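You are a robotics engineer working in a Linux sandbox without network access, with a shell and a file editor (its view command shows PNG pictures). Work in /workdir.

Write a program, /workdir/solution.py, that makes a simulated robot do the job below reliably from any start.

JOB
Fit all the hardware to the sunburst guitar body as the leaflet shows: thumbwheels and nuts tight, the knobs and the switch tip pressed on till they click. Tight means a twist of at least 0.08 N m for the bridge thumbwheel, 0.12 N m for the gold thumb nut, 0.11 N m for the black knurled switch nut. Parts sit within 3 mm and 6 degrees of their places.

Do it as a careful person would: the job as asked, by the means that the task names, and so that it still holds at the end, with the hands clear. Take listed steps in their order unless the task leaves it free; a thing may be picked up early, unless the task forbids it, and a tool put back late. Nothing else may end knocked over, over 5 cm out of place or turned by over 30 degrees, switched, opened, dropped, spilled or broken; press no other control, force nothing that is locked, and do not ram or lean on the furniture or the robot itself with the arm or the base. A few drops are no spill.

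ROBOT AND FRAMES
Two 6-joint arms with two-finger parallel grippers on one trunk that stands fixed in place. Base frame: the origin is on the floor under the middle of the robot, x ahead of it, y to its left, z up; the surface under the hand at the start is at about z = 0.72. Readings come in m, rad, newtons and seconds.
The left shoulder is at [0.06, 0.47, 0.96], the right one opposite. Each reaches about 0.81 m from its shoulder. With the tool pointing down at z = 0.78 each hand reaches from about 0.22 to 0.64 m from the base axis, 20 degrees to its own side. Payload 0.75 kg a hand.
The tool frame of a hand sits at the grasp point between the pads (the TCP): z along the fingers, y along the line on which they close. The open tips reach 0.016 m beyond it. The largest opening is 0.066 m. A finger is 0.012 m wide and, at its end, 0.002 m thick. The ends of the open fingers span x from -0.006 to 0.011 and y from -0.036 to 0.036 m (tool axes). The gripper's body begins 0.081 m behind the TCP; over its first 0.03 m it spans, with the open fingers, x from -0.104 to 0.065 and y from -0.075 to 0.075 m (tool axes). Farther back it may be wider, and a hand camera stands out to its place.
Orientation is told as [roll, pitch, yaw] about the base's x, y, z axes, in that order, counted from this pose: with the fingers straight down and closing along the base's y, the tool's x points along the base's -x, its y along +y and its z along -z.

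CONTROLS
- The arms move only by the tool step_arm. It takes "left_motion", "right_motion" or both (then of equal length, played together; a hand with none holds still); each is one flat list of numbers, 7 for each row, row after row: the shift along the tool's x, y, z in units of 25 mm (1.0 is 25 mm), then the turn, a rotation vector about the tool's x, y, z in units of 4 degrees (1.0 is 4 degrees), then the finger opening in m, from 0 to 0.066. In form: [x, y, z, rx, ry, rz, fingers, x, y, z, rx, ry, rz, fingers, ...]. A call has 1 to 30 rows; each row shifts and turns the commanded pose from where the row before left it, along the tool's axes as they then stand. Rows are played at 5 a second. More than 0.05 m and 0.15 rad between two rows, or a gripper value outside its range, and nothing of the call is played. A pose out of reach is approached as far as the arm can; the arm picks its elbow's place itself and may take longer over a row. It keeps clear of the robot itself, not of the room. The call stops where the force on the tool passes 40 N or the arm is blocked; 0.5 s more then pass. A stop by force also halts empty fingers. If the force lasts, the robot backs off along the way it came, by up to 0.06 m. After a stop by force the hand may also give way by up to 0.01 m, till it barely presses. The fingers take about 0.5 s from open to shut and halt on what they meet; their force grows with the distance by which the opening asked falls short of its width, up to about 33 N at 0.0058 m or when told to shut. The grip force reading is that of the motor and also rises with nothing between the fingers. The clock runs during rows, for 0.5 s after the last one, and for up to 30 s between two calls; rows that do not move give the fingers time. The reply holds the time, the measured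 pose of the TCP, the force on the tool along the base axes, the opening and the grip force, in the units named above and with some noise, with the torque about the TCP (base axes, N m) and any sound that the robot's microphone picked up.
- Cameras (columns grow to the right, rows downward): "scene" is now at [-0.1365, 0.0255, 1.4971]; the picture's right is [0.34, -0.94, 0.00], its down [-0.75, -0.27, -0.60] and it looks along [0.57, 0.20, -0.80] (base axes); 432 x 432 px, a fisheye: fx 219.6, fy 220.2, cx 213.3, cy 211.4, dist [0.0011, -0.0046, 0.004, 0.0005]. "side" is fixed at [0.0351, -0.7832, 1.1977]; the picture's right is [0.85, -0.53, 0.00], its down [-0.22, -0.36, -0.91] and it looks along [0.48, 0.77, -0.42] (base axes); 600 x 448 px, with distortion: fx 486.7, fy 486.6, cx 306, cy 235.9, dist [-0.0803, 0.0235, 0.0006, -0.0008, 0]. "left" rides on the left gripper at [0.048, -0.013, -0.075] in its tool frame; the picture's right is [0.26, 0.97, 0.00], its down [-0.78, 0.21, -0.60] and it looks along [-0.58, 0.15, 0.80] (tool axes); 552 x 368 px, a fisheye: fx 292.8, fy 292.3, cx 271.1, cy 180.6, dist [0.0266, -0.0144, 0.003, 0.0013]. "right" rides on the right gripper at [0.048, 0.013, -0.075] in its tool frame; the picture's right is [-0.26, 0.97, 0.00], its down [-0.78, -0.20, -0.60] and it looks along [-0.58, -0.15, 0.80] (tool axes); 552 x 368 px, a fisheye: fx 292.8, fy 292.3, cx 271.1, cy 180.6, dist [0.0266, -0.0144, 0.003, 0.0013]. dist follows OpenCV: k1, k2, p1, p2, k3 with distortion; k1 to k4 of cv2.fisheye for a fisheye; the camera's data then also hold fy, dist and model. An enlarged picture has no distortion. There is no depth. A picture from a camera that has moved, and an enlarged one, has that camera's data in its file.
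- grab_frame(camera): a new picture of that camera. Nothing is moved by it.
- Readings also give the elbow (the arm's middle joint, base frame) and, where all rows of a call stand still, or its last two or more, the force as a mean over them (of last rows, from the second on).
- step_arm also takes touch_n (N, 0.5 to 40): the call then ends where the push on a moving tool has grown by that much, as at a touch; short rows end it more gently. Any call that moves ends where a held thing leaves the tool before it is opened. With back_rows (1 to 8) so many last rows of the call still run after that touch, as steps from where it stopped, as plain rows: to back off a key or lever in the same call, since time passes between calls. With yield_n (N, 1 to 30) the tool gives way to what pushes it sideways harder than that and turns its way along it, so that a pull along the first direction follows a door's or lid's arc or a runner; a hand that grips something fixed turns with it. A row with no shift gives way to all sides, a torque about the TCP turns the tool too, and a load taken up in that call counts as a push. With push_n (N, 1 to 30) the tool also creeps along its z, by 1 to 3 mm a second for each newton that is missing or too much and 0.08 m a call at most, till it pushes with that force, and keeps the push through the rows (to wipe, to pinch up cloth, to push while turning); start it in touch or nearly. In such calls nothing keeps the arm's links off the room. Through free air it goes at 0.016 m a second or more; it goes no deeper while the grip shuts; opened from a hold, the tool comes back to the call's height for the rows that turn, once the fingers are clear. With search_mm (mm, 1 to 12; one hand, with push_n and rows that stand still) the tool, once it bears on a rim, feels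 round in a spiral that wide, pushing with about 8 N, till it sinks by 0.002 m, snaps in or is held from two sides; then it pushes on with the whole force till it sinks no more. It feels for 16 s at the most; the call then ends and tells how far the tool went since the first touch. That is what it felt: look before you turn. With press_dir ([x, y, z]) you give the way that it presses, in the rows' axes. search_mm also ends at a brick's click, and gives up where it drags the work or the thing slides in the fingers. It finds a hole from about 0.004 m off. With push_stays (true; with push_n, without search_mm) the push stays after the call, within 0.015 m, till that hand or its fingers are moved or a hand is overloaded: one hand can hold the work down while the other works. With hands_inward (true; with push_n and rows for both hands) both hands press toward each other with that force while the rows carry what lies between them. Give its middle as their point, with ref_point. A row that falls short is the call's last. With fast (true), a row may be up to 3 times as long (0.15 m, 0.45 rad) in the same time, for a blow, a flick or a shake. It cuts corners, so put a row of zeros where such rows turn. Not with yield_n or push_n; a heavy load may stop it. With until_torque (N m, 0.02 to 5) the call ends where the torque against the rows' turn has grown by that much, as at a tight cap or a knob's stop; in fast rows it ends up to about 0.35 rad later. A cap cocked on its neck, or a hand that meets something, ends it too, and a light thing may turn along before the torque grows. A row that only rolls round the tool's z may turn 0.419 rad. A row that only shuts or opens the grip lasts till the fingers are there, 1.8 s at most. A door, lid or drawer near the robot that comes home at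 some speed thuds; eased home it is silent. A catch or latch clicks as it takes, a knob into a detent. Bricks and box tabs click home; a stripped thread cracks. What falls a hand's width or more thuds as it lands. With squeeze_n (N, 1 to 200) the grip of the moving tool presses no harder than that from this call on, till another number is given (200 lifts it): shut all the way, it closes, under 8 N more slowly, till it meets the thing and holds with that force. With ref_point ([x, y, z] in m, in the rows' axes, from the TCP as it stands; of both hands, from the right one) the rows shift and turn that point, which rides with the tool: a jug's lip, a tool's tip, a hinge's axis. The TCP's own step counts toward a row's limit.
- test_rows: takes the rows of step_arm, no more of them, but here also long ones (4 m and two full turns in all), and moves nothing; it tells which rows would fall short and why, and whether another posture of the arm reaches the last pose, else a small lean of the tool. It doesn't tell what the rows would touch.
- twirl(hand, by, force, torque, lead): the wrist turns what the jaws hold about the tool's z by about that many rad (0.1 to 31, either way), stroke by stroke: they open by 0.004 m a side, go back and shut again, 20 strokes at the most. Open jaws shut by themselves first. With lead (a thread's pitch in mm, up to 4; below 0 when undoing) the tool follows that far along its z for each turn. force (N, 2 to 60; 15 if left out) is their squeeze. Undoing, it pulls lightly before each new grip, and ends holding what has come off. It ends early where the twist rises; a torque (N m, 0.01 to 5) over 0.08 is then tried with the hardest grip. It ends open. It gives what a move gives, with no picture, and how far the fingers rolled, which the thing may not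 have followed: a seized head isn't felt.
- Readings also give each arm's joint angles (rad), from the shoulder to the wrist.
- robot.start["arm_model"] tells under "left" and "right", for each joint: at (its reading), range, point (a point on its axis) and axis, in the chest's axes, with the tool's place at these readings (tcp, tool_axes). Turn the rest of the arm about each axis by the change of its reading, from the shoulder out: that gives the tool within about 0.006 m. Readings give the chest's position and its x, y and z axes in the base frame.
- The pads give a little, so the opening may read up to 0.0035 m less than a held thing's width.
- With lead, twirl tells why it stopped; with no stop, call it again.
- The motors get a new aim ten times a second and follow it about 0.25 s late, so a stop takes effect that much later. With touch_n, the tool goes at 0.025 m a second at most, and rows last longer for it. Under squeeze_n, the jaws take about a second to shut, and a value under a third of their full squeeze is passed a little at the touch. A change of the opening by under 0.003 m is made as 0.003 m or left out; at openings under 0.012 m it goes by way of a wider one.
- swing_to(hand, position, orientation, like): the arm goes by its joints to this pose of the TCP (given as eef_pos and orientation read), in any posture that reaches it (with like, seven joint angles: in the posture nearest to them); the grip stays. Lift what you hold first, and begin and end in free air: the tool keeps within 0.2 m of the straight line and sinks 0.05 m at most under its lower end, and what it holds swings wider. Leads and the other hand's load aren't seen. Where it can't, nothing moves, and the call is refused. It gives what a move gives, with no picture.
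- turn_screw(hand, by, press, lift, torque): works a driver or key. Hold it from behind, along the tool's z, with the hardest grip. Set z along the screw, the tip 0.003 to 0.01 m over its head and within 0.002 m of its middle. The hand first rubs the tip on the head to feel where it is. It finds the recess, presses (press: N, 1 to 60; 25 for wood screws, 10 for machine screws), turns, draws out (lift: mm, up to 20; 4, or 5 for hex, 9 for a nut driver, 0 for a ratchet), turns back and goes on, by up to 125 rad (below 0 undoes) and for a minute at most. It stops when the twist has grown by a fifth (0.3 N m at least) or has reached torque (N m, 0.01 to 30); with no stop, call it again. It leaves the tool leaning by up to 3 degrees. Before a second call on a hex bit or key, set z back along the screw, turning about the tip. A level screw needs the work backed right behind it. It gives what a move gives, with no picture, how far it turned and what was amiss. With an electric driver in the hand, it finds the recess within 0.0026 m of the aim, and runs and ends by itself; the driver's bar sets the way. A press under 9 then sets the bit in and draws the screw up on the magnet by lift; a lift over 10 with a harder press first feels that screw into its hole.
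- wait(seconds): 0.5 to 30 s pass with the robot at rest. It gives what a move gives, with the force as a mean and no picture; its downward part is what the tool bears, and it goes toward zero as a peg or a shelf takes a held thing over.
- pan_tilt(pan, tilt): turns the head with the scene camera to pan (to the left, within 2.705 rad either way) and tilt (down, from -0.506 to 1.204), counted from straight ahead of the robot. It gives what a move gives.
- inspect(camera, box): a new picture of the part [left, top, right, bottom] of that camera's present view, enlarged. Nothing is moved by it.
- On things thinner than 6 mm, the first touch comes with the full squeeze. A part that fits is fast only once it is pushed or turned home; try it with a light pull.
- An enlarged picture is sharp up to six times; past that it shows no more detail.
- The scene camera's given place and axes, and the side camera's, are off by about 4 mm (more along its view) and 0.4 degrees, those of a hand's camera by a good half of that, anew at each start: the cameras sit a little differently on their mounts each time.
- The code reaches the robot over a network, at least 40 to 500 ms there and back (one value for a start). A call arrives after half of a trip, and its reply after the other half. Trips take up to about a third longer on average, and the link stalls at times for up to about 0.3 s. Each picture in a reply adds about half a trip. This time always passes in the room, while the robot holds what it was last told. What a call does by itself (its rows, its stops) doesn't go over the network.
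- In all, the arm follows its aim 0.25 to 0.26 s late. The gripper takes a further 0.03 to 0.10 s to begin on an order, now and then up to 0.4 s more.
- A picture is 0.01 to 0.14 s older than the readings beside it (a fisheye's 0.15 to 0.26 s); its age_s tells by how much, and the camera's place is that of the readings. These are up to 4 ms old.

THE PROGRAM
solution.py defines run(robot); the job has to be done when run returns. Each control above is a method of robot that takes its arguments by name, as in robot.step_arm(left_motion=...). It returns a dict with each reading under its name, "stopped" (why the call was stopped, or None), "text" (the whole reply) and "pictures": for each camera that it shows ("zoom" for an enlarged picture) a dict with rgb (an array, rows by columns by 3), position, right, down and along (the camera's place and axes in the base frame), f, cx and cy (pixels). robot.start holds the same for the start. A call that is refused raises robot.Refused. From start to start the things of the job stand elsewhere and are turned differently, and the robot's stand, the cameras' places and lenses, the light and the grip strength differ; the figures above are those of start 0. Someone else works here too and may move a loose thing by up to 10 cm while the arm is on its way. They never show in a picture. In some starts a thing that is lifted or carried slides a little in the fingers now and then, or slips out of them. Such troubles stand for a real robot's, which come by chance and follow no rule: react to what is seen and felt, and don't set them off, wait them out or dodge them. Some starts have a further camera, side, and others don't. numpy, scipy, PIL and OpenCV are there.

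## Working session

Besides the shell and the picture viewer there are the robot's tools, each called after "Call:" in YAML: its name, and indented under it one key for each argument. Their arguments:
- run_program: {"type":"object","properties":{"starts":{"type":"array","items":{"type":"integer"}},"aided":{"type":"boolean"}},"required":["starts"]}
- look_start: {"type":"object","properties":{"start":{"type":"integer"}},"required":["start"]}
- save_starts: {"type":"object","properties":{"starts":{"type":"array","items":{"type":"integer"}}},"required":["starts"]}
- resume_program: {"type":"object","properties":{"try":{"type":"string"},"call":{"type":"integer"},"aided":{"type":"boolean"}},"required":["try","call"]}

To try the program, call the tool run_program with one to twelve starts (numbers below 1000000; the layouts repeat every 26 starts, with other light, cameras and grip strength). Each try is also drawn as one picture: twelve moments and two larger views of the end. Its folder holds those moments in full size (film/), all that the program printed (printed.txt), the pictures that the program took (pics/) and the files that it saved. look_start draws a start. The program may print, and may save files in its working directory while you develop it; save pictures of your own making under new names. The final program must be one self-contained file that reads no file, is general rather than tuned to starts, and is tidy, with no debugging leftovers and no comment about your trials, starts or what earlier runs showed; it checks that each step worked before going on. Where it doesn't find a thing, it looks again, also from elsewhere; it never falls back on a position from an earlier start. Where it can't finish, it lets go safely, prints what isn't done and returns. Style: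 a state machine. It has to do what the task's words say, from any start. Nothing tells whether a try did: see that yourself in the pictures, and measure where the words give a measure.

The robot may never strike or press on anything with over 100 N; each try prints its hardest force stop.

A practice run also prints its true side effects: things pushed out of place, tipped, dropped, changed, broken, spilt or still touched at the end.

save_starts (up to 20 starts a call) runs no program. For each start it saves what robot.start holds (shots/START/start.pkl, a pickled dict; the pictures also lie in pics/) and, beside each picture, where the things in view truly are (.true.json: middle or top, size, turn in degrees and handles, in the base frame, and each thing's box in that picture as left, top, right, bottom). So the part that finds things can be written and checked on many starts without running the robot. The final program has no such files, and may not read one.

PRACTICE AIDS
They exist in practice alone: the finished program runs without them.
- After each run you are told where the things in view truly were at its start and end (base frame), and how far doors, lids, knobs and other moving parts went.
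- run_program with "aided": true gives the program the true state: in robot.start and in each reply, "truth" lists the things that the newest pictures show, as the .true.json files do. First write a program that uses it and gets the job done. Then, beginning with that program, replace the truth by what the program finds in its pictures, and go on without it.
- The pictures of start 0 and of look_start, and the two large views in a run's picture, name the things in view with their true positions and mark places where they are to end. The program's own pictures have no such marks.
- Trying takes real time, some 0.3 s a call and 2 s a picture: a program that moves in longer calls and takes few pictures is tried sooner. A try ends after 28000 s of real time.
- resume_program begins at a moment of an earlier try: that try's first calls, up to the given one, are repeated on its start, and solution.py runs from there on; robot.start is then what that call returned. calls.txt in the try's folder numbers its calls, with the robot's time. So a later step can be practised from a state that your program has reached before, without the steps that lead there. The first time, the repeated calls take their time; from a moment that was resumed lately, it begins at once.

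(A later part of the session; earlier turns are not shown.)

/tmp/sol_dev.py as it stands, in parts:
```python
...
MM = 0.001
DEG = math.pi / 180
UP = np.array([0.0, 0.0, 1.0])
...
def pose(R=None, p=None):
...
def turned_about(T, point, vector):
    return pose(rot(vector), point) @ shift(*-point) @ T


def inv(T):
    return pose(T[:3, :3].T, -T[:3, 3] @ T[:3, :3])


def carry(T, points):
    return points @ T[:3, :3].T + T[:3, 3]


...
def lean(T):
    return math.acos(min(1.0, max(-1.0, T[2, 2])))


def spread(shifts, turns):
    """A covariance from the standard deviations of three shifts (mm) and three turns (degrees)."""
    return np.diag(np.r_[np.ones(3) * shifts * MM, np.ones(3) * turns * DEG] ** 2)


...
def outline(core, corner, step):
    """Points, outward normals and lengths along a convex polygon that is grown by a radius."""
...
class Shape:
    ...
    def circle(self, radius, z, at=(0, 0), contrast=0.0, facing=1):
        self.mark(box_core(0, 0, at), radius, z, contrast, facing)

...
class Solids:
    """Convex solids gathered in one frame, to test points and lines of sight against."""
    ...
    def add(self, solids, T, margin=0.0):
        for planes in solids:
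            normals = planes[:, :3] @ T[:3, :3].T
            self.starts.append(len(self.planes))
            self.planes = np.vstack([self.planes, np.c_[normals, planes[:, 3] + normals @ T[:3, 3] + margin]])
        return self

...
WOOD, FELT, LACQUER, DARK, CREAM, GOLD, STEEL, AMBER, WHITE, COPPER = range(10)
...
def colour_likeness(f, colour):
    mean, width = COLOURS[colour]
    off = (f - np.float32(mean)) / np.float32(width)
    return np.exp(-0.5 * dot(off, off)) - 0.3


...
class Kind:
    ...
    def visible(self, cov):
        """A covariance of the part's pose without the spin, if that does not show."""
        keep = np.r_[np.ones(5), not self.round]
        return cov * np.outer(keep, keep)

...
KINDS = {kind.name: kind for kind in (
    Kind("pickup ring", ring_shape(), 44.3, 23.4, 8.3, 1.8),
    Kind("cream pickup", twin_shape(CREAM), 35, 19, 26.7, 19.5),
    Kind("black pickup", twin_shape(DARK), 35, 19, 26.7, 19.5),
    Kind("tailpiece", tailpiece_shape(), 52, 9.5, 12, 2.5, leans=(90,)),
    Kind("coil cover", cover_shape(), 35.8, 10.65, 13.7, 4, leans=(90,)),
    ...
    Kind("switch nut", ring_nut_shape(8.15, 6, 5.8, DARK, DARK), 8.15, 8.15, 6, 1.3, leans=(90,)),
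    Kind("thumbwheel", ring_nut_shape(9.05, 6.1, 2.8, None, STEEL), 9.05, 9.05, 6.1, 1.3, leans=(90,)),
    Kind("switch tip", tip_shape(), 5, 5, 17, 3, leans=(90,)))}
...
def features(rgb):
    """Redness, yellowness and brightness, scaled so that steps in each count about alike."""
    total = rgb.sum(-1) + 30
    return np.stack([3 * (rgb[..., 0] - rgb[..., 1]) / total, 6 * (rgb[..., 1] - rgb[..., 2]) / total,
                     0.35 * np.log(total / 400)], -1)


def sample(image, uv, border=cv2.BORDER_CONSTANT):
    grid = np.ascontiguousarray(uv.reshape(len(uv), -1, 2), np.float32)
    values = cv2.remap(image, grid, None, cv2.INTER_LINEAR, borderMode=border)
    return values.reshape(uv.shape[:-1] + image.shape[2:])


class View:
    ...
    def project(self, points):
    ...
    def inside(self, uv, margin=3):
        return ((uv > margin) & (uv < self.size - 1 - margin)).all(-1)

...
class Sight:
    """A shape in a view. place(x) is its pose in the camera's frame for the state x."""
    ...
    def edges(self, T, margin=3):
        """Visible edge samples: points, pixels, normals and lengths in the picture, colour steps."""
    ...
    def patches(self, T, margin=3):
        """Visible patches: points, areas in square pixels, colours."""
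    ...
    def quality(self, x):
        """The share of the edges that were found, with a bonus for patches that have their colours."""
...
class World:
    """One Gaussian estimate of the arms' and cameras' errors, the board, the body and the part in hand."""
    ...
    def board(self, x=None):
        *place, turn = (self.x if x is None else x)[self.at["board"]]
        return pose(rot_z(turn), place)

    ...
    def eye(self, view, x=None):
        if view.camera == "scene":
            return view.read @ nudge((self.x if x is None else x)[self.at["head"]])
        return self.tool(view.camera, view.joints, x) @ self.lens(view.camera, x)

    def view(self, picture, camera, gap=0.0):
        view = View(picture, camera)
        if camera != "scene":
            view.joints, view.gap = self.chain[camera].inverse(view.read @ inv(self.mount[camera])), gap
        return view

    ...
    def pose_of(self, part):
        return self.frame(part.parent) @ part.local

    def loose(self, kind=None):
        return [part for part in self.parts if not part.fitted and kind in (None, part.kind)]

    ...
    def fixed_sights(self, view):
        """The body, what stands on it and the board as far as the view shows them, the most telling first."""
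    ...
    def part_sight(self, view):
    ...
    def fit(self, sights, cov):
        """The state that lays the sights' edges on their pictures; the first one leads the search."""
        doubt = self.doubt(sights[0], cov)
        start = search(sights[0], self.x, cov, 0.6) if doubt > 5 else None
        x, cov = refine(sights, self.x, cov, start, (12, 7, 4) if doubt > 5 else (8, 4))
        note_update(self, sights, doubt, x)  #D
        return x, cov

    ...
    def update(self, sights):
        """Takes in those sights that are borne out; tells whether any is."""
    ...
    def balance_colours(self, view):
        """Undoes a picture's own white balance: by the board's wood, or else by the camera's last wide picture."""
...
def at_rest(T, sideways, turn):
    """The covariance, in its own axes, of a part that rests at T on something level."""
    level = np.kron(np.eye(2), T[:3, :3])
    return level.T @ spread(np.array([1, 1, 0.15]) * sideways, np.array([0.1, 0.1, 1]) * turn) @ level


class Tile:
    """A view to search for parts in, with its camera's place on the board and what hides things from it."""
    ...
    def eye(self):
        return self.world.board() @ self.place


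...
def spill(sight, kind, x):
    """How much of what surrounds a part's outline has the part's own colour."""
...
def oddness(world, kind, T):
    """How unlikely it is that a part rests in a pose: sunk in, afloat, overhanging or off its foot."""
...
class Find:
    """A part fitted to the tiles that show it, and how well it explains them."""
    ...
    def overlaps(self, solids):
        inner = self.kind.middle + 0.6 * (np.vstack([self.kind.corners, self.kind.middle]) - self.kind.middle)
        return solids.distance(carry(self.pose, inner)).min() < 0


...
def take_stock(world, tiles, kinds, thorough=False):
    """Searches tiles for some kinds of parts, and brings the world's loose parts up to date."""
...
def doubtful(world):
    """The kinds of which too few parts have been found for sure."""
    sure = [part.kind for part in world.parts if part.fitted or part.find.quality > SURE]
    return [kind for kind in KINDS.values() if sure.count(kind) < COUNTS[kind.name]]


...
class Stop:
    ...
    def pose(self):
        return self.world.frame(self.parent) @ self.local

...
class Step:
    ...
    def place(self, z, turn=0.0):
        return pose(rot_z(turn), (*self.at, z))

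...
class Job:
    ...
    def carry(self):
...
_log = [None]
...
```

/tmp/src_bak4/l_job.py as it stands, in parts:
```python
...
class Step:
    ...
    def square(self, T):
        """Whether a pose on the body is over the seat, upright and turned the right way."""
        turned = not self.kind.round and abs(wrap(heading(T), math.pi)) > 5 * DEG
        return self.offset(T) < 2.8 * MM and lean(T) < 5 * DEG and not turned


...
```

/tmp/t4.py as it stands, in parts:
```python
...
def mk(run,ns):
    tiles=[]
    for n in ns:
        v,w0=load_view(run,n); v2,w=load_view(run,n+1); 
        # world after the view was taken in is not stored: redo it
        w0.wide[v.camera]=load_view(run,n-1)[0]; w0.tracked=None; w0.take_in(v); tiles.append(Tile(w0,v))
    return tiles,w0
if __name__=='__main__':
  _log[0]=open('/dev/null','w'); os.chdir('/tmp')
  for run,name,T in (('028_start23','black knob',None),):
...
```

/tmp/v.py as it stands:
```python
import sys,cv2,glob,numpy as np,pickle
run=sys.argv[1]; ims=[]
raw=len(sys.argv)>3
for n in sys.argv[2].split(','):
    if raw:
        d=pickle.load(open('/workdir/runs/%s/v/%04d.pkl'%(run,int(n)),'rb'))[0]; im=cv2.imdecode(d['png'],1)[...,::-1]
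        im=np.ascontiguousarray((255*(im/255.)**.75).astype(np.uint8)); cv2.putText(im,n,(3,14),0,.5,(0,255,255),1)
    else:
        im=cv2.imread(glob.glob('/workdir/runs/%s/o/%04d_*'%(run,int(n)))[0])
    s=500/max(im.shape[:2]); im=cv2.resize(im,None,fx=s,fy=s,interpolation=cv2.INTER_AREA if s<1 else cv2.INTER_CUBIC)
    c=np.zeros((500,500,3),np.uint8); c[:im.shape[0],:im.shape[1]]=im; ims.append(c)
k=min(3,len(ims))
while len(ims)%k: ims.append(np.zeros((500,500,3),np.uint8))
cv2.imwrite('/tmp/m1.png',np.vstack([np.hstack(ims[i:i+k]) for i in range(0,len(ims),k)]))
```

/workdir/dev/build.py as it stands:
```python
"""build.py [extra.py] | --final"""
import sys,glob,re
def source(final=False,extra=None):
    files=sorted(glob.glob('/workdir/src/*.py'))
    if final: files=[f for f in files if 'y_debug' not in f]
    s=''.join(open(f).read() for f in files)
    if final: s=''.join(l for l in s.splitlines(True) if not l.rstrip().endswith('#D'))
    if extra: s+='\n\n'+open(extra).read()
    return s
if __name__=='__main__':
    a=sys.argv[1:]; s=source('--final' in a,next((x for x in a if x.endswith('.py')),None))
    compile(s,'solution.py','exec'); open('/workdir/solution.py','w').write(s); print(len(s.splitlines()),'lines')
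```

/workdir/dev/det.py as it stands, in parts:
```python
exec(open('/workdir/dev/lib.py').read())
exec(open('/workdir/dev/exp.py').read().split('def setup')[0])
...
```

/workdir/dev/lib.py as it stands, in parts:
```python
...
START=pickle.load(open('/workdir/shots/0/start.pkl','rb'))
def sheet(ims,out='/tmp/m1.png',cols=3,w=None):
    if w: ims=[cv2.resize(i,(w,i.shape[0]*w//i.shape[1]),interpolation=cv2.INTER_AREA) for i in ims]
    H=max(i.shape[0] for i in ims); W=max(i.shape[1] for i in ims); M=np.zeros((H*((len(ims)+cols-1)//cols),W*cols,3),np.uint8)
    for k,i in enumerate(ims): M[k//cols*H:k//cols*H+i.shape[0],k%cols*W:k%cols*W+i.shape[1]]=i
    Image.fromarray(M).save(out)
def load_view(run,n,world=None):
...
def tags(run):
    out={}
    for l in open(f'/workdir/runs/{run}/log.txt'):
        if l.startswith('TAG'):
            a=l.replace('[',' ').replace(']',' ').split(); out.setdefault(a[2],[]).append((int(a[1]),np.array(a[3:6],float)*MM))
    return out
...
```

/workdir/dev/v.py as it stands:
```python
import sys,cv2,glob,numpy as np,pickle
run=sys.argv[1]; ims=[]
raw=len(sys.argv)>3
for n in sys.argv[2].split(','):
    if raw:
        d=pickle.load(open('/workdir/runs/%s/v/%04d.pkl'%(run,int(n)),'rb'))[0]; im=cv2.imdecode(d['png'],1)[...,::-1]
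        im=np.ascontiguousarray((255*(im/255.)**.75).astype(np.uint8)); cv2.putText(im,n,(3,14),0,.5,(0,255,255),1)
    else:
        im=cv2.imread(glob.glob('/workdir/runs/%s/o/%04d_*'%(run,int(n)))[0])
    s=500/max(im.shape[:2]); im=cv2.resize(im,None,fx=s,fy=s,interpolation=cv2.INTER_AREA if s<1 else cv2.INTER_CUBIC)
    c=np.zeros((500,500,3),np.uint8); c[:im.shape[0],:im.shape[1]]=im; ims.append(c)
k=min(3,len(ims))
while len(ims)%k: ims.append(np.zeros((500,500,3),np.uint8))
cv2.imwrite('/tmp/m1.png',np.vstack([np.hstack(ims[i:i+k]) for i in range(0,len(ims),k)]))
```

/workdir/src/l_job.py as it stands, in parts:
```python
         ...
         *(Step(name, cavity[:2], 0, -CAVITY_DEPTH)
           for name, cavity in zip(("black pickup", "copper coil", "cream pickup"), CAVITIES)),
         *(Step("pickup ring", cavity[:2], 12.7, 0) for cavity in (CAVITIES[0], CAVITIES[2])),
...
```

```bash
cd /workdir && sed -n 1,194p src/c_shape.py
```

```text
# ---------------------------------------------------------------- shapes

def box_core(half_x, half_y, at=(0, 0)):
    half = np.maximum((half_x, half_y), 0.001)
    return np.array([(1, -1), (1, 1), (-1, 1), (-1, -1)]) * half + at


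def polygon_core(radius, sides, at=(0, 0), turn=0.0):
    a = turn + np.arange(sides) * 2 * math.pi / sides
    return np.c_[np.cos(a), np.sin(a)] * radius + at


def side_normals(core):
    side = unit(np.roll(core, -1, 0) - core)
    return np.c_[side[:, 1], -side[:, 0]]


def outline(core, corner, step):
    """Points, outward normals and lengths along a convex polygon that is grown by a radius."""
    normals, rows = side_normals(core), []
    for before, normal, a, b in zip(np.roll(normals, 1, 0), normals, core, np.roll(core, -1, 0)):
        first = math.atan2(before[1], before[0])
        sweep = wrap(math.atan2(normal[1], normal[0]) - first)
        if corner > 0.6:
            count = max(round(corner * sweep / step), round(sweep / 0.4), 1)
            for angle in first + (np.arange(count) + 0.5) / count * sweep:
                n = np.array([math.cos(angle), math.sin(angle)])
                rows.append(np.r_[a + corner * n, n, corner * sweep / count])
        length = np.linalg.norm(b - a)
        count = round(length / step)
        rows += [np.r_[a + (b - a) * (i + 0.5) / count + corner * normal, normal, length / count]
                 for i in range(count)]
    return np.array(rows)


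class Shape:
    """A rigid thing: the edges that pictures show, convex solids, and coloured patches.

    It is described in mm and kept in m. An edge sample holds its point, tangent, the normals of the
    faces on both sides, the radius that rounds it, its length, and the colour step across it if known.
    """

    def __init__(self, step=1.0):
        self.step = step
        self.edges = np.zeros((0, 17))
        self.patches = np.zeros((0, 8))
        self.solids = []

    def add_edges(self, points, tangents, a, b, radius, length, contrast):
        rows = np.zeros((len(points), 17))
        rows[:, 0:3], rows[:, 3:6], rows[:, 6:9], rows[:, 9:12] = points * MM, tangents, a, b
        rows[:, 12], rows[:, 13], rows[:, 14:] = radius * MM, length * MM, contrast
        self.edges = np.vstack([self.edges, rows])

    def line(self, start, end, a, b, radius=0.0, contrast=0.0):
        start, end = np.array(start, float), np.array(end, float)
        length = np.linalg.norm(end - start)
        count = max(1, round(length / self.step))
        points = start + (end - start) * (np.arange(count)[:, None] + 0.5) / count
        self.add_edges(points, unit(end - start), unit(np.array(a, float)), unit(np.array(b, float)),
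                       radius, length / count, contrast)

    def rim(self, path, z, facing=1, radius=0.0, flat=False, contrast=0.0):
        """A level edge along an outline: of an upper (1) or lower (-1) face, or drawn flat on it."""
        out = np.c_[path[:, 2:4], np.zeros(len(path))]
        points = np.c_[path[:, :2], np.full(len(path), z - facing * radius)] - radius * out
        self.add_edges(points, np.cross(out, UP), facing * UP, facing * UP if flat else out,
                       radius, path[:, 4], contrast)

    def mark(self, core, corner, z, contrast=0.0, facing=1):
        self.rim(outline(core, corner, self.step), z, facing, flat=True, contrast=contrast)

    def circle(self, radius, z, at=(0, 0), contrast=0.0, facing=1):
        self.mark(box_core(0, 0, at), radius, z, contrast, facing)

    def solid(self, core, corner, low, high):
        normals = side_normals(core)
        if corner > 0.6:
            normals = polygon_core(1, 16 if corner > 4 else 8)
        reach = (core @ normals.T).max(0) + corner * math.cos(math.pi / len(normals))
        planes = np.vstack([np.c_[normals, np.zeros(len(normals)), reach], (0, 0, 1, high), (0, 0, -1, -low)])
        self.solids.append(planes * (1, 1, 1, MM))

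    def paint(self, points, normals, area, colour):
        rows = np.zeros((len(points), 8))
        rows[:, :3], rows[:, 3:6], rows[:, 6], rows[:, 7] = points * MM, normals, area * MM ** 2, colour
        self.patches = np.vstack([self.patches, rows])

    def paint_level(self, core, corner, z, colour, hole=None, facing=1):
        """Patches on a level face, without those in a hole given as core and corner."""
        pitch = 1.6 * self.step
        low, high = core.min(0) - corner, core.max(0) + corner
        count = np.maximum(np.round((high - low) / pitch), 1)
        cell = (high - low) / count
        grid = low + (np.indices(count.astype(int)).reshape(2, -1).T + 0.5) * cell
        keep = self.covers(core, corner, grid)
        if hole:
            keep &= ~self.covers(*hole, grid)
        self.paint(np.c_[grid[keep], np.full(keep.sum(), z)], facing * UP, cell.prod(), colour)

    @staticmethod
    def covers(core, corner, points):
        normals = np.vstack([side_normals(core), polygon_core(1, 16)])
        return (points @ normals.T < (core @ normals.T).max(0) + corner).all(1)

    def prism(self, core, corner, low, high, side=None, top=None, rounding=0.0, chamfer=0.0, foot=True, hole=None,
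              mirror=False):
        """An upright prism with the colours of its side and top; its upper rim is rounded or chamfered.

        A side that mirrors the ground hardly stands out from it, so its edges count for less.
        """
        path, shoulder = outline(core, corner, self.step), high - rounding - chamfer
        if chamfer:
            for size, z, inner in ((corner, shoulder, False), (corner - chamfer, high, True)):
                bevel = outline(core, size, self.step)
                out = np.c_[bevel[:, 2:4], np.zeros(len(bevel))]
                self.add_edges(np.c_[bevel[:, :2], np.full(len(bevel), z)], np.cross(out, UP), unit(out + UP),
                               UP if inner else out, 0, bevel[:, 4] * (0.35 if mirror and not inner else 1), 0)
        else:
            self.rim(path, high, 1, rounding)
        upper = len(self.edges)
        if foot:
            self.rim(path, low, -1)
        normals = np.c_[side_normals(core), np.zeros(len(core))]
        for point, a, b in zip(core, np.roll(normals, 1, 0), normals):
            if shoulder - low > 1.2:
                self.line((*point, low), (*point, shoulder), a, b, corner)
        self.edges[upper:, 13] *= 0.35 if mirror else 1
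        self.solid(core, corner, low, shoulder)
        if shoulder < high - 0.5:
            self.solid(core, corner - chamfer - 0.35 * rounding, shoulder, high - 0.3 * rounding)
        if side is not None:
            path = outline(core, corner, 1.6 * self.step)
            count = max(1, round((high - low) / (1.6 * self.step)))
            for z in low + (np.arange(count) + 0.5) / count * (high - low - 0.4 * rounding):
                self.paint(np.c_[path[:, :2], np.full(len(path), z)], np.c_[path[:, 2:4], 0 * path[:, 0]],
                           path[:, 4] * (high - low) / count, side)
        if top is not None:
            self.paint_level(core, corner - 0.4 * rounding, high, top, hole)

    def cylinder(self, radius, low, high, side=None, top=None, at=(0, 0), **options):
        self.prism(box_core(0, 0, at), radius, low, high, side, top, **options)

    def block(self, half_x, half_y, corner, low, high, side=None, top=None, at=(0, 0), **options):
        self.prism(box_core(half_x - corner, half_y - corner, at), corner, low, high, side, top, **options)

    def include(self, other, T):
        """Takes in another shape at a pose, with every second sample of it."""
        edges, patches, solids = other.edges[::2].copy(), other.patches[::2].copy(), Solids().add(other.solids, T)
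        for rows, vectors, size in ((edges, 12, 13), (patches, 6, 6)):
            rows[:, :vectors] = (rows[:, :vectors].reshape(-1, 3) @ T[:3, :3].T).reshape(-1, vectors)
            rows[:, :3] += T[:3, 3]
            rows[:, size] *= 2
        self.edges, self.patches = np.vstack([self.edges, edges]), np.vstack([self.patches, patches])
        self.solids += np.split(solids.planes, solids.starts[1:])


class Solids:
    """Convex solids gathered in one frame, to test points and lines of sight against."""

    def __init__(self):
        self.planes, self.starts = np.zeros((0, 4)), []

    def add(self, solids, T, margin=0.0):
        for planes in solids:
            normals = planes[:, :3] @ T[:3, :3].T
            self.starts.append(len(self.planes))
            self.planes = np.vstack([self.planes, np.c_[normals, planes[:, 3] + normals @ T[:3, 3] + margin]])
        return self

    def joined(self, other):
        both = Solids()
        both.planes = np.vstack([self.planes, other.planes])
        both.starts = self.starts + [start + len(self.planes) for start in other.starts]
        return both

    def distance(self, points):
        """A lower bound of each point's distance from the solids, negative inside them."""
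        if not self.starts:
            return np.ones(len(points))
        return np.maximum.reduceat(points @ self.planes[:, :3].T - self.planes[:, 3], self.starts, 1).min(1)

    def hide(self, points):
        """Which points are hidden from the origin."""
        if not self.starts or not len(points):
            return np.zeros(len(points), bool)
        planes = self.planes.astype(np.float32)
        along = points.astype(np.float32) @ planes[:, :3].T
        cut = planes[:, 3] / np.where(along == 0, 1e-12, along)
        enter = np.maximum.reduceat(np.where(along < 0, cut, 0), self.starts, 1)
        leave = np.minimum.reduceat(np.where(along >= 0, cut, 1), self.starts, 1)
        return (enter < np.minimum(leave, 1 - 0.3 * MM / np.linalg.norm(points, axis=1)[:, None])).any(1)
```

```bash
cd /workdir && cat > /tmp/t8.py <<'EOF'
exec(open('/tmp/t4.py').read().split("if __name__")[0])
_log[0]=open('/dev/null','w'); os.chdir('/tmp')
def draw(f,ims,label='',k=2):
    for i in np.argsort(f.fits)[::-1][:k]:
        s=f.sights[i]; v=s.view; S=s.place(f.x); c=carry(S,f.kind.middle); u=v.project(c); z=125/(max(.02,f.kind.radius*1.4)/c[2]*v.focus[0]); M=np.array([[z,0,125-z*u[0]],[0,z,125-z*u[1]]])
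        im=np.ascontiguousarray((255*(cv2.warpAffine(v.rgb,M,(250,250),flags=cv2.INTER_CUBIC)/255.)**.75).astype(np.uint8))
        for u,h in zip(s.drawn[0],s.hits): cv2.circle(im,tuple(int(c) for c in M@np.r_[u,1]),1,(0,255,0) if h>.5 else (255,0,255),-1)
        cv2.putText(im,'%s q%.2f m%.2f c%.2f s%.2f'%(label,f.quality,s.match,s.quality(f.x)-s.match,spill(s,f.kind,f.x)),(2,12),0,.42,(255,255,0)); ims.append(im)
def show_finds(run,ns,name,top=3,k=2):
    tiles,w=mk(run,ns); 
    for t in tiles: t.world=w
    w.parts=[p for p in w.parts if p.kind.name!=name or p.fitted]
    for p in w.loose():
        p.find=Find([],p.kind,w.pose_of(p),np.eye(6)); p.find.quality=.7; p.find.views=1
    w.misses=[]
    take_stock(w,tiles,[KINDS[name]],True); ims=[]
    F=sorted([f for f in w.finds if f.kind.name==name and f.views],key=lambda f:-f.quality); out=[]
    for f in F:
        if all(np.linalg.norm(f.pose[:3,3]-g.pose[:3,3])>.02 for g in out): out.append(f)
    for f in out[:top]:
        print(run,ns,name,(inv(w.board())@f.pose)[:3,3]*1e3,'lean %.0f q %.2f views %.1f'%(lean(f.pose)/DEG,f.quality,f.views)); draw(f,ims,'%d'%(lean(f.pose)/DEG),k)
    return ims+[np.zeros((250,250,3),np.uint8)]*(-len(ims)%6)
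if __name__=='__main__':
    print([(n,tuple((p*1e3).round().astype(int))) for n,p in tags('031_start112')['tile']][8:16])
    sheet(show_finds('031_start112',[38,40],'copper coil')+show_finds('031_start112',[42,44],'copper coil')+show_finds('031_start112',[54,56],'copper coil'),cols=6)
EOF
time python3 /tmp/t8.py
```

```text
[(38, (np.int64(464), np.int64(142), np.int64(773))), (40, (np.int64(404), np.int64(142), np.int64(773))), (42, (np.int64(590), np.int64(171), np.int64(744))), (44, (np.int64(590), np.int64(171), np.int64(744))), (48, (np.int64(645), np.int64(194), np.int64(732))), (50, (np.int64(585), np.int64(194), np.int64(732))), (52, (np.int64(638), np.int64(148), np.int64(732))), (54, (np.int64(508), np.int64(148), np.int64(774)))]
031_start112 [38, 40] copper coil [ 60.77 203.68   1.98] lean 0 q 0.44 views 0.5
031_start112 [38, 40] copper coil [-114.68  205.42   53.28] lean 90 q 0.42 views 2.0
031_start112 [38, 40] copper coil [-144.41  217.25    2.65] lean 8 q 0.32 views 2.0
031_start112 [42, 44] copper coil [ 85.38 225.71   1.99] lean 0 q 0.55 views 2.0
031_start112 [42, 44] copper coil [139.25 227.81   2.  ] lean 0 q 0.26 views 0.9
031_start112 [54, 56] copper coil [ 45.88 205.09  44.69] lean 3 q 0.54 views 1.0
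031_start112 [54, 56] copper coil [ 51.12 212.21   0.  ] lean 0 q 0.42 views 0.6
real	0m9.568s
user	0m9.494s
sys	0m0.060s
```

View /tmp/m1.png

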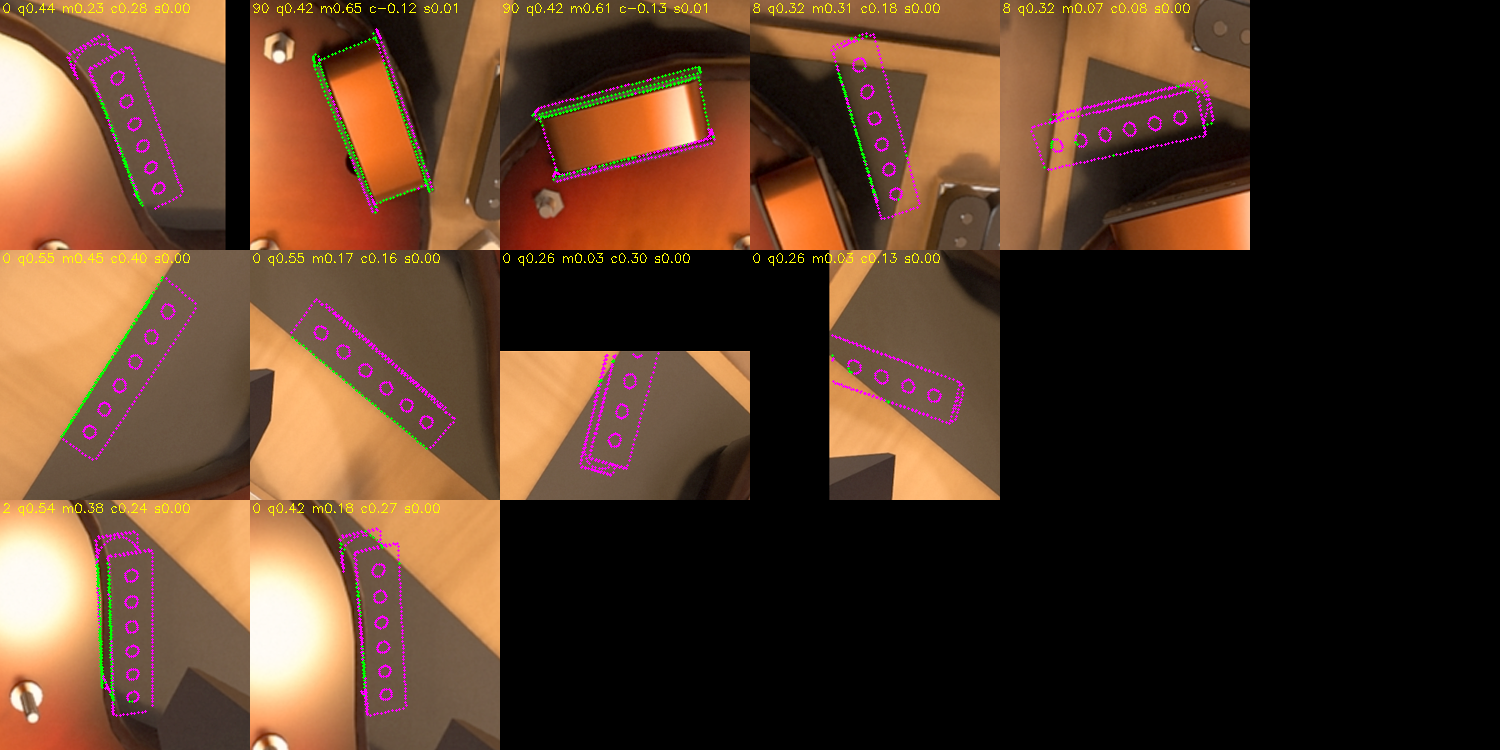

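```bash
cd /workdir && cp -r src /tmp/src_bak9 && cat > dev/det2.py <<'EOF'
exec(open('/workdir/dev/lib.py').read())
import json,time
from multiprocessing import Pool
_log[0]=open('/dev/null','w')
def feats(f,w):
    rows=[]
    for s in f.sights:
        T=s.place(f.x); uv,n=s.drawn if hasattr(s,'drawn') else (None,None)
        if uv is None or not s.match: rows.append(None); continue
        A=(n.T*s.lengths)@n; B=(n.T*(s.lengths*s.hits))@n
        from scipy.linalg import eigh
        worst=eigh(B,A,eigvals_only=True)[0]
        c=uv-np.average(uv,0,s.lengths); Cn=c@np.linalg.inv(np.linalg.cholesky((c.T*s.lengths)@c/s.lengths.sum())).T
        sec=(np.arctan2(Cn[:,1],Cn[:,0])/(2*np.pi)*8).astype(int)%8 if 0 else np.floor(np.arctan2(Cn[:,1],Cn[:,0])/(2*np.pi)*8).astype(int)%8
        S=np.bincount(sec,s.lengths*s.hits,8)/(np.bincount(sec,s.lengths,8)+1e-6)
        pts,area,col=s.patches(T); sp2=0
        if len(pts):
            rim=cv2.convexHull(np.float32(s.view.project(carry(T,f.kind.skin))))[:,0]
            path=outline(rim[::1+len(rim)//12].astype(float),2.5*MM*s.view.focus[0]/T[2,3],6.0); path=path[s.view.inside(path[:,:2])]
            if len(path):
                g=features(sample(s.view.smooth,path[:,:2])); F=features(sample(s.view.smooth,s.view.project(pts)))
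                for cc in set(col):
                    own=np.median(F[col==cc],0); alike=np.exp(-0.5*np.square((g[...,2]-own[...,2])/0.2))
                    sp2+=area[col==cc].sum()/area.sum()*np.average(alike*np.maximum(colour_likeness(g,cc)-colour_likeness(g,WOOD),0),weights=path[:,4])
        share=s.edges(T)[3].sum()/Sight(s.view,f.kind.shape,None).edges(T,-300)[3].sum()
        rows.append((s.match,worst,np.sort(S)[:4].mean(),s.quality(f.x)-s.match,spill(s,f.kind,f.x),sp2,share**2))
    return dict(kind=f.kind.name,lean=lean(f.pose)/DEG,at=carry(inv(w.board())@f.pose,f.kind.middle)*1e3,q=f.quality,odd=oddness(w,f.kind,f.pose),rows=[r for r in rows if r])
def one(job):
    run,ns,names=job; tiles=[]; w=World(START)
    for n in ns:
        x=load_view(run,n+1)[1].x; v,w=load_view(run,n,w); w.x=x; parts=w.parts; w.parts=[p for p in parts if p.fitted]; w.tracked=None; w.balance_colours(v); tiles.append(Tile(w,v))
    out=[]
    if names is None:
        take_stock(w,tiles,list(KINDS.values())); F=list(w.finds); take_stock(w,tiles,doubtful(w),True); F+=w.finds
    else:
        take_stock(w,tiles,[KINDS[k] for k in names],True); F=w.finds
    for f in F:
        if f.views:
            d=feats(f,w); d['run']=run; d['ns']=ns; d['survey']=names is None
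            d['chosen']=any(p.find is f for p in w.parts)
            d['same']=any(p.kind is f.kind and np.linalg.norm(carry(f.pose,f.kind.middle)-carry(p.find.pose,p.kind.middle))<.003 for p in w.loose())
            d['free']=not any(f.overlaps(Solids().add([p.kind.hull],p.find.pose)) for p in w.loose())
            out.append(d)
    print(run,ns[:2],len(w.parts),len(out),flush=True); return out
if __name__=='__main__':
    jobs=[('031_start%d'%s,[n for n,p in tags('031_start%d'%s)['tile'][:8]],None) for s in (93,95,97,99,100,101,103,104,107,111,112,113)]
    t=[n for n,p in tags('031_start112')['tile']]
    jobs+=[('031_start112',t[i:i+2],['copper coil']) for i in (8,10,14,18)]+[('031_start112',t[i:i+2],['bridge']) for i in range(len(t)-24,len(t)-2,2)]
    t=[n for n,p in tags('031_start99')['tile']]
    jobs+=[('031_start99',t[i:i+2],['thumbwheel']) for i in range(8,min(len(t)-1,40),2)]
    pickle.dump(sum(Pool(2).map(one,jobs,1),[]),open('/tmp/det2.pkl','wb'))
EOF
(time python3 dev/det2.py) > /tmp/det2.out 2>&1 &
cd /workdir && grep -n "thumbwheel\|STATE" runs/031_start99/log.txt | sed -e 's/STOCK.*\(thumbwheel[^;]*\);.*\(thumbwheel[^;]*\).*/STOCK \1 | \2/' -e 's/STOCK.*\(thumbwheel[^;]*\).*/STOCK \1/' | cut -c1-150 | sed -n 1,60p
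```

```text
1:STATE SURVEY  tries 0 real 0.121 cpu 0.281 pic 0
107:STOCK thumbwheel boa [ 225 -365    0] 93 q0.52
108:STATE NEXT  tries 0 real 290 cpu 35.1 pic 30
109:STATE PLAN thumbwheel tries 0 real 290 cpu 35.1 pic 30
127:PLAN thumbwheel right from board [   8.1 -280.5    0.1] lean 1.17 cost 0.517 5.68 tilt 15 exact True skew 0 gap 30.1 arc 0
128:STATE PICK thumbwheel tries 1 real 340 cpu 38.3 pic 34
137:LYING thumbwheel board True 0.563 [-0.2  1.1  1.3  2.8 -2.7  0.4]
158:STATE CARRY thumbwheel tries 1 real 376 cpu 39.4 pic 40
175:STATE PLAN thumbwheel tries 1 real 401 cpu 39.8 pic 43
176:PLAN thumbwheel left from body [-100.   10.    0.] lean 0 cost 0.00169 1.79 tilt 0 exact True skew 0 gap 30.1 arc 0
177:STATE PICK thumbwheel tries 2 real 402 cpu 40.2 pic 43
187:LYING thumbwheel body True 0.717 [ 1.1  1.7  0.7  2.5  4.8 -0.4]
198:STATE CARRY thumbwheel tries 2 real 436 cpu 40.7 pic 47
203:STATE INSERT thumbwheel tries 2 real 438 cpu 40.9 pic 48
252:STATE RELEASE thumbwheel tries 2 real 575 cpu 42 pic 60
255:STATE CHECK thumbwheel tries 2 real 579 cpu 42 pic 60
261:CHECK thumbwheel seen True q 0.487 xyz [ 0.6 -0.2  7.9] axis [-0.1  1. ] yaw -77.9 fastened False
262:STATE REGRIP thumbwheel tries 3 real 584 cpu 42.2 pic 62
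263:PLAN thumbwheel left from body [-36.5 101.8   7.9] lean 1.05 cost 1.78 1.79 tilt 0 exact True skew 0 gap 26.1 arc 288
284:STATE SCREW thumbwheel tries 3 real 613 cpu 43 pic 66
347:STATE CHECK thumbwheel tries 3 real 838 cpu 44.3 pic 74
353:CHECK thumbwheel seen True q 0.597 xyz [-0.3  0.1  2.9] axis [ 0.5 -0.1] yaw -0.000101 fastened True
354:STATE NEXT thumbwheel tries 3 real 842 cpu 44.5 pic 76
355:STATE PLAN thumbwheel tries 0 real 842 cpu 44.5 pic 76
356:STATE SEARCH thumbwheel tries 1 real 842 cpu 44.5 pic 76
400:STOCK thumbwheel bod [-126 -146    9] 90 q0.41
448:STOCK thumbwheel boa [-183 -325   -2] 10 q0.41
465:STOCK thumbwheel boa [-179 -326    0] 89 q0.52
466:STATE PLAN thumbwheel tries 1 real 1009 cpu 65.2 pic 104
467:PLAN thumbwheel right from board [-179.4 -326.1    0.1] lean 89.8 cost 0.063 20.5 tilt 90 exact False skew 0 gap 18.1 arc 0
468:STATE PICK thumbwheel tries 2 real 1010 cpu 66.1 pic 104
478:LYING thumbwheel board True 0.366 [ -0.    1.9  -5.3 -10.1 -66.6  12.8]
479:STATE SEARCH thumbwheel tries 3 real 1020 cpu 66.4 pic 106
555:STOCK thumbwheel boa [ 222 -365    0] 91 q0.53
573:STOCK thumbwheel boa [ 209 -397    0] 93 q0.48
574:STATE PLAN thumbwheel tries 3 real 1173 cpu 85 pic 130
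576:STATE SEARCH thumbwheel tries 4 real 1174 cpu 85.8 pic 130
620:STOCK thumbwheel boa [ 224 -365    0] 92 q0.55
635:STOCK thumbwheel boa [ 222 -366    0] 91 q0.41
636:STATE PLAN thumbwheel tries 4 real 1247 cpu 94.5 pic 146
638:STATE SEARCH thumbwheel tries 5 real 1248 cpu 95.3 pic 146
682:STOCK thumbwheel boa [ 223 -365    0] 91 q0.54
697:STOCK thumbwheel boa [ 221 -366    0] 91 q0.45
698:STATE PLAN thumbwheel tries 5 real 1324 cpu 106 pic 162
700:STATE SEARCH thumbwheel tries 6 real 1325 cpu 107 pic 162
745:STOCK thumbwheel boa [ 224 -365    0] 91 q0.53
760:STOCK thumbwheel boa [ 223 -366    0] 91 q0.41
761:STATE PLAN thumbwheel tries 6 real 1397 cpu 117 pic 178
763:STATE SEARCH thumbwheel tries 7 real 1398 cpu 118 pic 178
807:STOCK thumbwheel boa [ 223 -365    0] 91 q0.52
822:STOCK thumbwheel boa [ 222 -366    0] 91 q0.46
823:STATE PLAN thumbwheel tries 7 real 1473 cpu 128 pic 194
825:STATE SEARCH thumbwheel tries 8 real 1474 cpu 129 pic 194
869:STOCK thumbwheel boa [ 221 -366    0] 91 q0.51
885:STOCK thumbwheel boa [ 209 -396    0] 93 q0.50
886:STATE PLAN thumbwheel tries 8 real 1560 cpu 139 pic 210
888:STATE SEARCH thumbwheel tries 9 real 1560 cpu 139 pic 210
932:STOCK thumbwheel boa [ 224 -365    0] 91 q0.53
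947:STOCK thumbwheel boa [ 224 -365    0] 91 q0.39
948:STATE PLAN thumbwheel tries 9 real 1636 cpu 150 pic 226
```

```bash
cd /workdir && sed -n 448,480p runs/031_start99/log.txt | cut -c1-160; ls runs/031_start99/o | sed -n 95,112p | tr '\n' ' '; python3 dev/v.py 031_start99 102,104,105,106,35,36 raw
```

```text
STOCK 20 amber knob boa [-180 -372   -4] 30 q0.81; switch tip boa [ -68 -392    5] 89 q0.75; jack boa [ -89 -419    0] 0 q0.58; thumbwheel boa [-183 -325   -2] 
L t 419 rows 19 miss [ -2.9  -0.8  -2.  -22.1  -8.7  -3.2] F [5.2 2.9 1.3] Mz 0.01 gap 65.9 grip 0.1   
L t 420 rows 1 miss [-0.3  1.8 -0.8  1.9  1.6  0.4] F [0.2 0.4 1.8] Mz -0.02 gap 65.9 grip 0.2   
R t 423 rows 14 miss [  3.6   1.8   4.4   1.6 -16.2   8.5] F [0.7 0.5 2.9] Mz 0.09 gap 65.5 grip 0.1   
R t 424 rows 1 miss [ 0.6  0.2 -0.1 -5.2 -4.2  1.4] F [ 0.5 -0.2  3.1] Mz 0.06 gap 65.5 grip 0.1   
picture 101 right 293 
  update 101 doubt 2.52 board 0.48/591 by [-0.8 -0.2 -0.9] [-0.   0.1  0. ]
picture 102 right 553 
TAG 102 tile [ 282.7 -305.9  731. ]
  update 102 doubt 1.22 board 0.72/720 by [ 0.2  0.  -0.2] [ 0. -0. -0.]
R t 430 rows 24 miss [  2.5   0.2   0.6   3.4 -11.2  -3.4] F [ 2.3  2.8 -1.2] Mz -0.06 gap 65.5 grip 0   
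R t 431 rows 1 miss [-0.3 -0.1  0.8 -1.2  0.3 -3.5] F [1.6 1.3 2.6] Mz 0.00 gap 65.5 grip 0   
picture 103 right 293 
  update 103 doubt 2.48 board 0.78/563 by [-0.3 -0.9 -0.8] [-0.1  0.1 -0.1]
picture 104 right 553 
TAG 104 tile [ 282.7 -305.9  731. ]
  update 104 doubt 1.44 board 0.80/599 by [-0.2  0.2 -0.1] [0. 0. 0.]
STOCK 20 amber knob boa [-180 -372   -4] 30 q0.87; switch tip boa [ -68 -392    5] 89 q0.75; jack boa [ -89 -419    0] 0 q0.58; black knob boa [-128 -321   -1] 
STATE PLAN thumbwheel tries 1 real 1009 cpu 65.2 pic 104
PLAN thumbwheel right from board [-179.4 -326.1    0.1] lean 89.8 cost 0.063 20.5 tilt 90 exact False skew 0 gap 18.1 arc 0
STATE PICK thumbwheel tries 2 real 1010 cpu 66.1 pic 104
R t 436 rows 7 miss [-0.3  1.4  0.7  4.7  8.3 -2.7] F [0.4 0.6 3.1] Mz 0.02 gap 18.5 grip 0   
R t 438 rows 6 miss [-0.5  1.  -0.9 -2.7  6.   2.9] F [ 0.1 -0.5  2.7] Mz -0.04 gap 18.5 grip 0.1   
picture 105 right 293 
  update 105 doubt 3.79 board 0.83/447 by [-0.1 -0.7 -0.7] [-0.1  0.1 -0. ]
picture 106 right 1302 
  update 106 doubt 6.25 board 0.54/566 by [-0.1 -0.  -0. ] [-0.  0. -0.]
  update 106 doubt 37.7 part 0.30/314 by [ 0.9 -0.2 -0.1] [-1.5  0.4 -0. ]
  update 106 doubt 58.2 part 0.33/312 by [ 0.8 -0.1  0. ] [-0.8  1.7 -0. ]
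  update 106 doubt 138 part 0.47/299 by [ 5.8 -2.2 -0.2] [-0.7  3.9 -0. ]
LYING thumbwheel board True 0.366 [ -0.    1.9  -5.3 -10.1 -66.6  12.8]
STATE SEARCH thumbwheel tries 3 real 1020 cpu 66.4 pic 106
R t 443 rows 22 miss [-1.1 -1.4 -2.1 -7.  -2.2  1.9] F [-3.7 -2.  -1.2] Mz 0.01 gap 65.9 grip 0.1   
0095_.jpg 0096_.jpg 0097_.jpg 0098_.jpg 0099_.jpg 0100_.jpg 0101_.jpg 0102_.jpg 0103_.jpg 0104_.jpg 0105_.jpg 0106_thumbwheel.jpg 0107_.jpg 0108_.jpg 0109_.jpg 0110_.jpg 0111_.jpg 0112_.jpg 
```

View /tmp/m1.png

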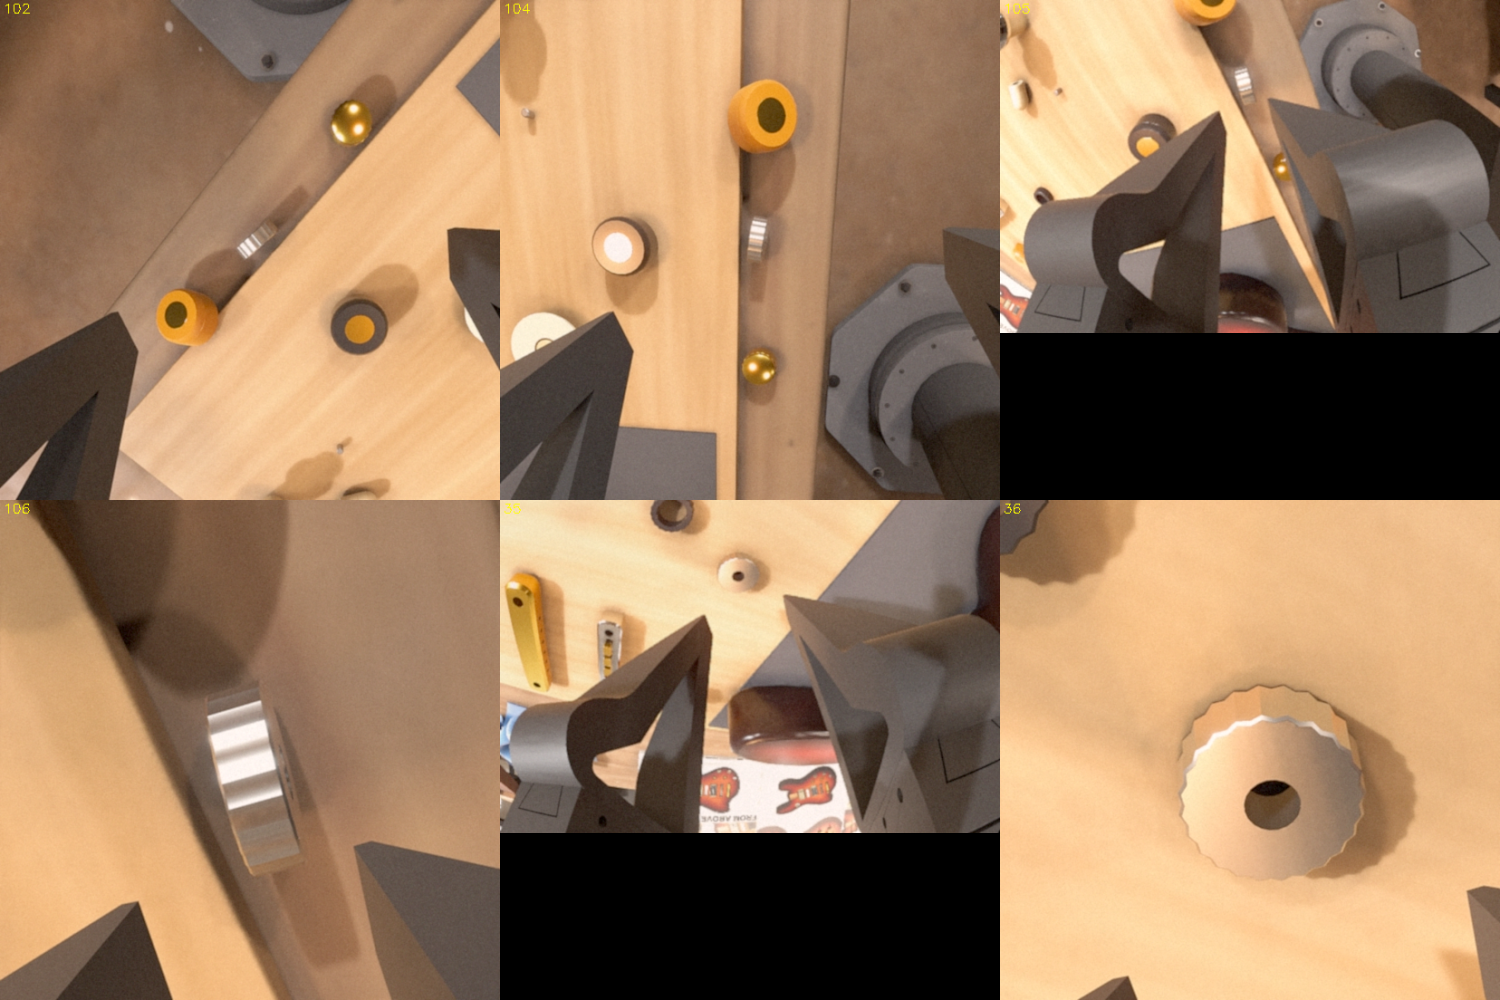

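```bash
cd /workdir && cat > /tmp/t9.py <<'EOF'
exec(open('/tmp/t8.py').read().split("if __name__")[0])
def over(v,s,x,label=''):
    im=np.ascontiguousarray((255*(v.rgb/255.)**.75).astype(np.uint8)); S=s.place(x); u=v.project(carry(S,part.kind.middle)); z=3.2; M=np.array([[z,0,250-z*u[0]],[0,z,250-z*u[1]]]); im=cv2.warpAffine(im,M,(500,500),flags=cv2.INTER_CUBIC)
    for u,h in zip(s.drawn[0],s.hits): cv2.circle(im,tuple(int(c) for c in M@np.r_[u,1]),1,(0,255,0) if h>.5 else (255,0,255),-1)
    cv2.putText(im,label+' m%.2f q%.2f'%(s.match,s.quality(x)),(2,14),0,.5,(255,255,0)); return im
ims=[]
for flip in (0,1):
    v,w=load_view('031_start99',106); w.wide['right']=load_view('031_start99',105)[0]; part=w.tracked; print(v.size,v.focus)
    if flip: part.local=turned_about(part.local,carry(part.local,part.kind.middle),UP*math.pi)
    T=w.pose_of(part); w.balance_colours(v); w.update(w.fixed_sights(v)); s=w.part_sight(v)
    for side,turn in ((0.1, 0.1), (3, 5), (9, 18)):
        cov=w.cov.copy(); b=w.at['part']; cov[b,b]+=part.kind.visible(at_rest(T,side,turn)+spread(.3,.2)); x,_=w.fit([s],cov); ims.append(over(v,s,x,str(x[b]*1e3)))
sheet(ims)
EOF
python3 /tmp/t9.py; cat /tmp/det2.out | tail -5
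```

```text
FileNotFoundError: [Errno 2] No such file or directory: '/workdir/runs/031_start111/log.txt'

real	0m0.282s
user	0m0.256s
sys	0m0.015sTraceback (most recent call last):
  File "/tmp/t9.py", line 1, in <module>
    exec(open('/tmp/t8.py').read().split("if __name__")[0])
    ~~~~^^^^^^^^^^^^^^^^^^^^^^^^^^^^^^^^^^^^^^^^^^^^^^^^^^^
  File "<string>", line 1
    exec(open('/tmp/t4.py').read().split("
                                         ^
SyntaxError: unterminated string literal (detected at line 1)
```

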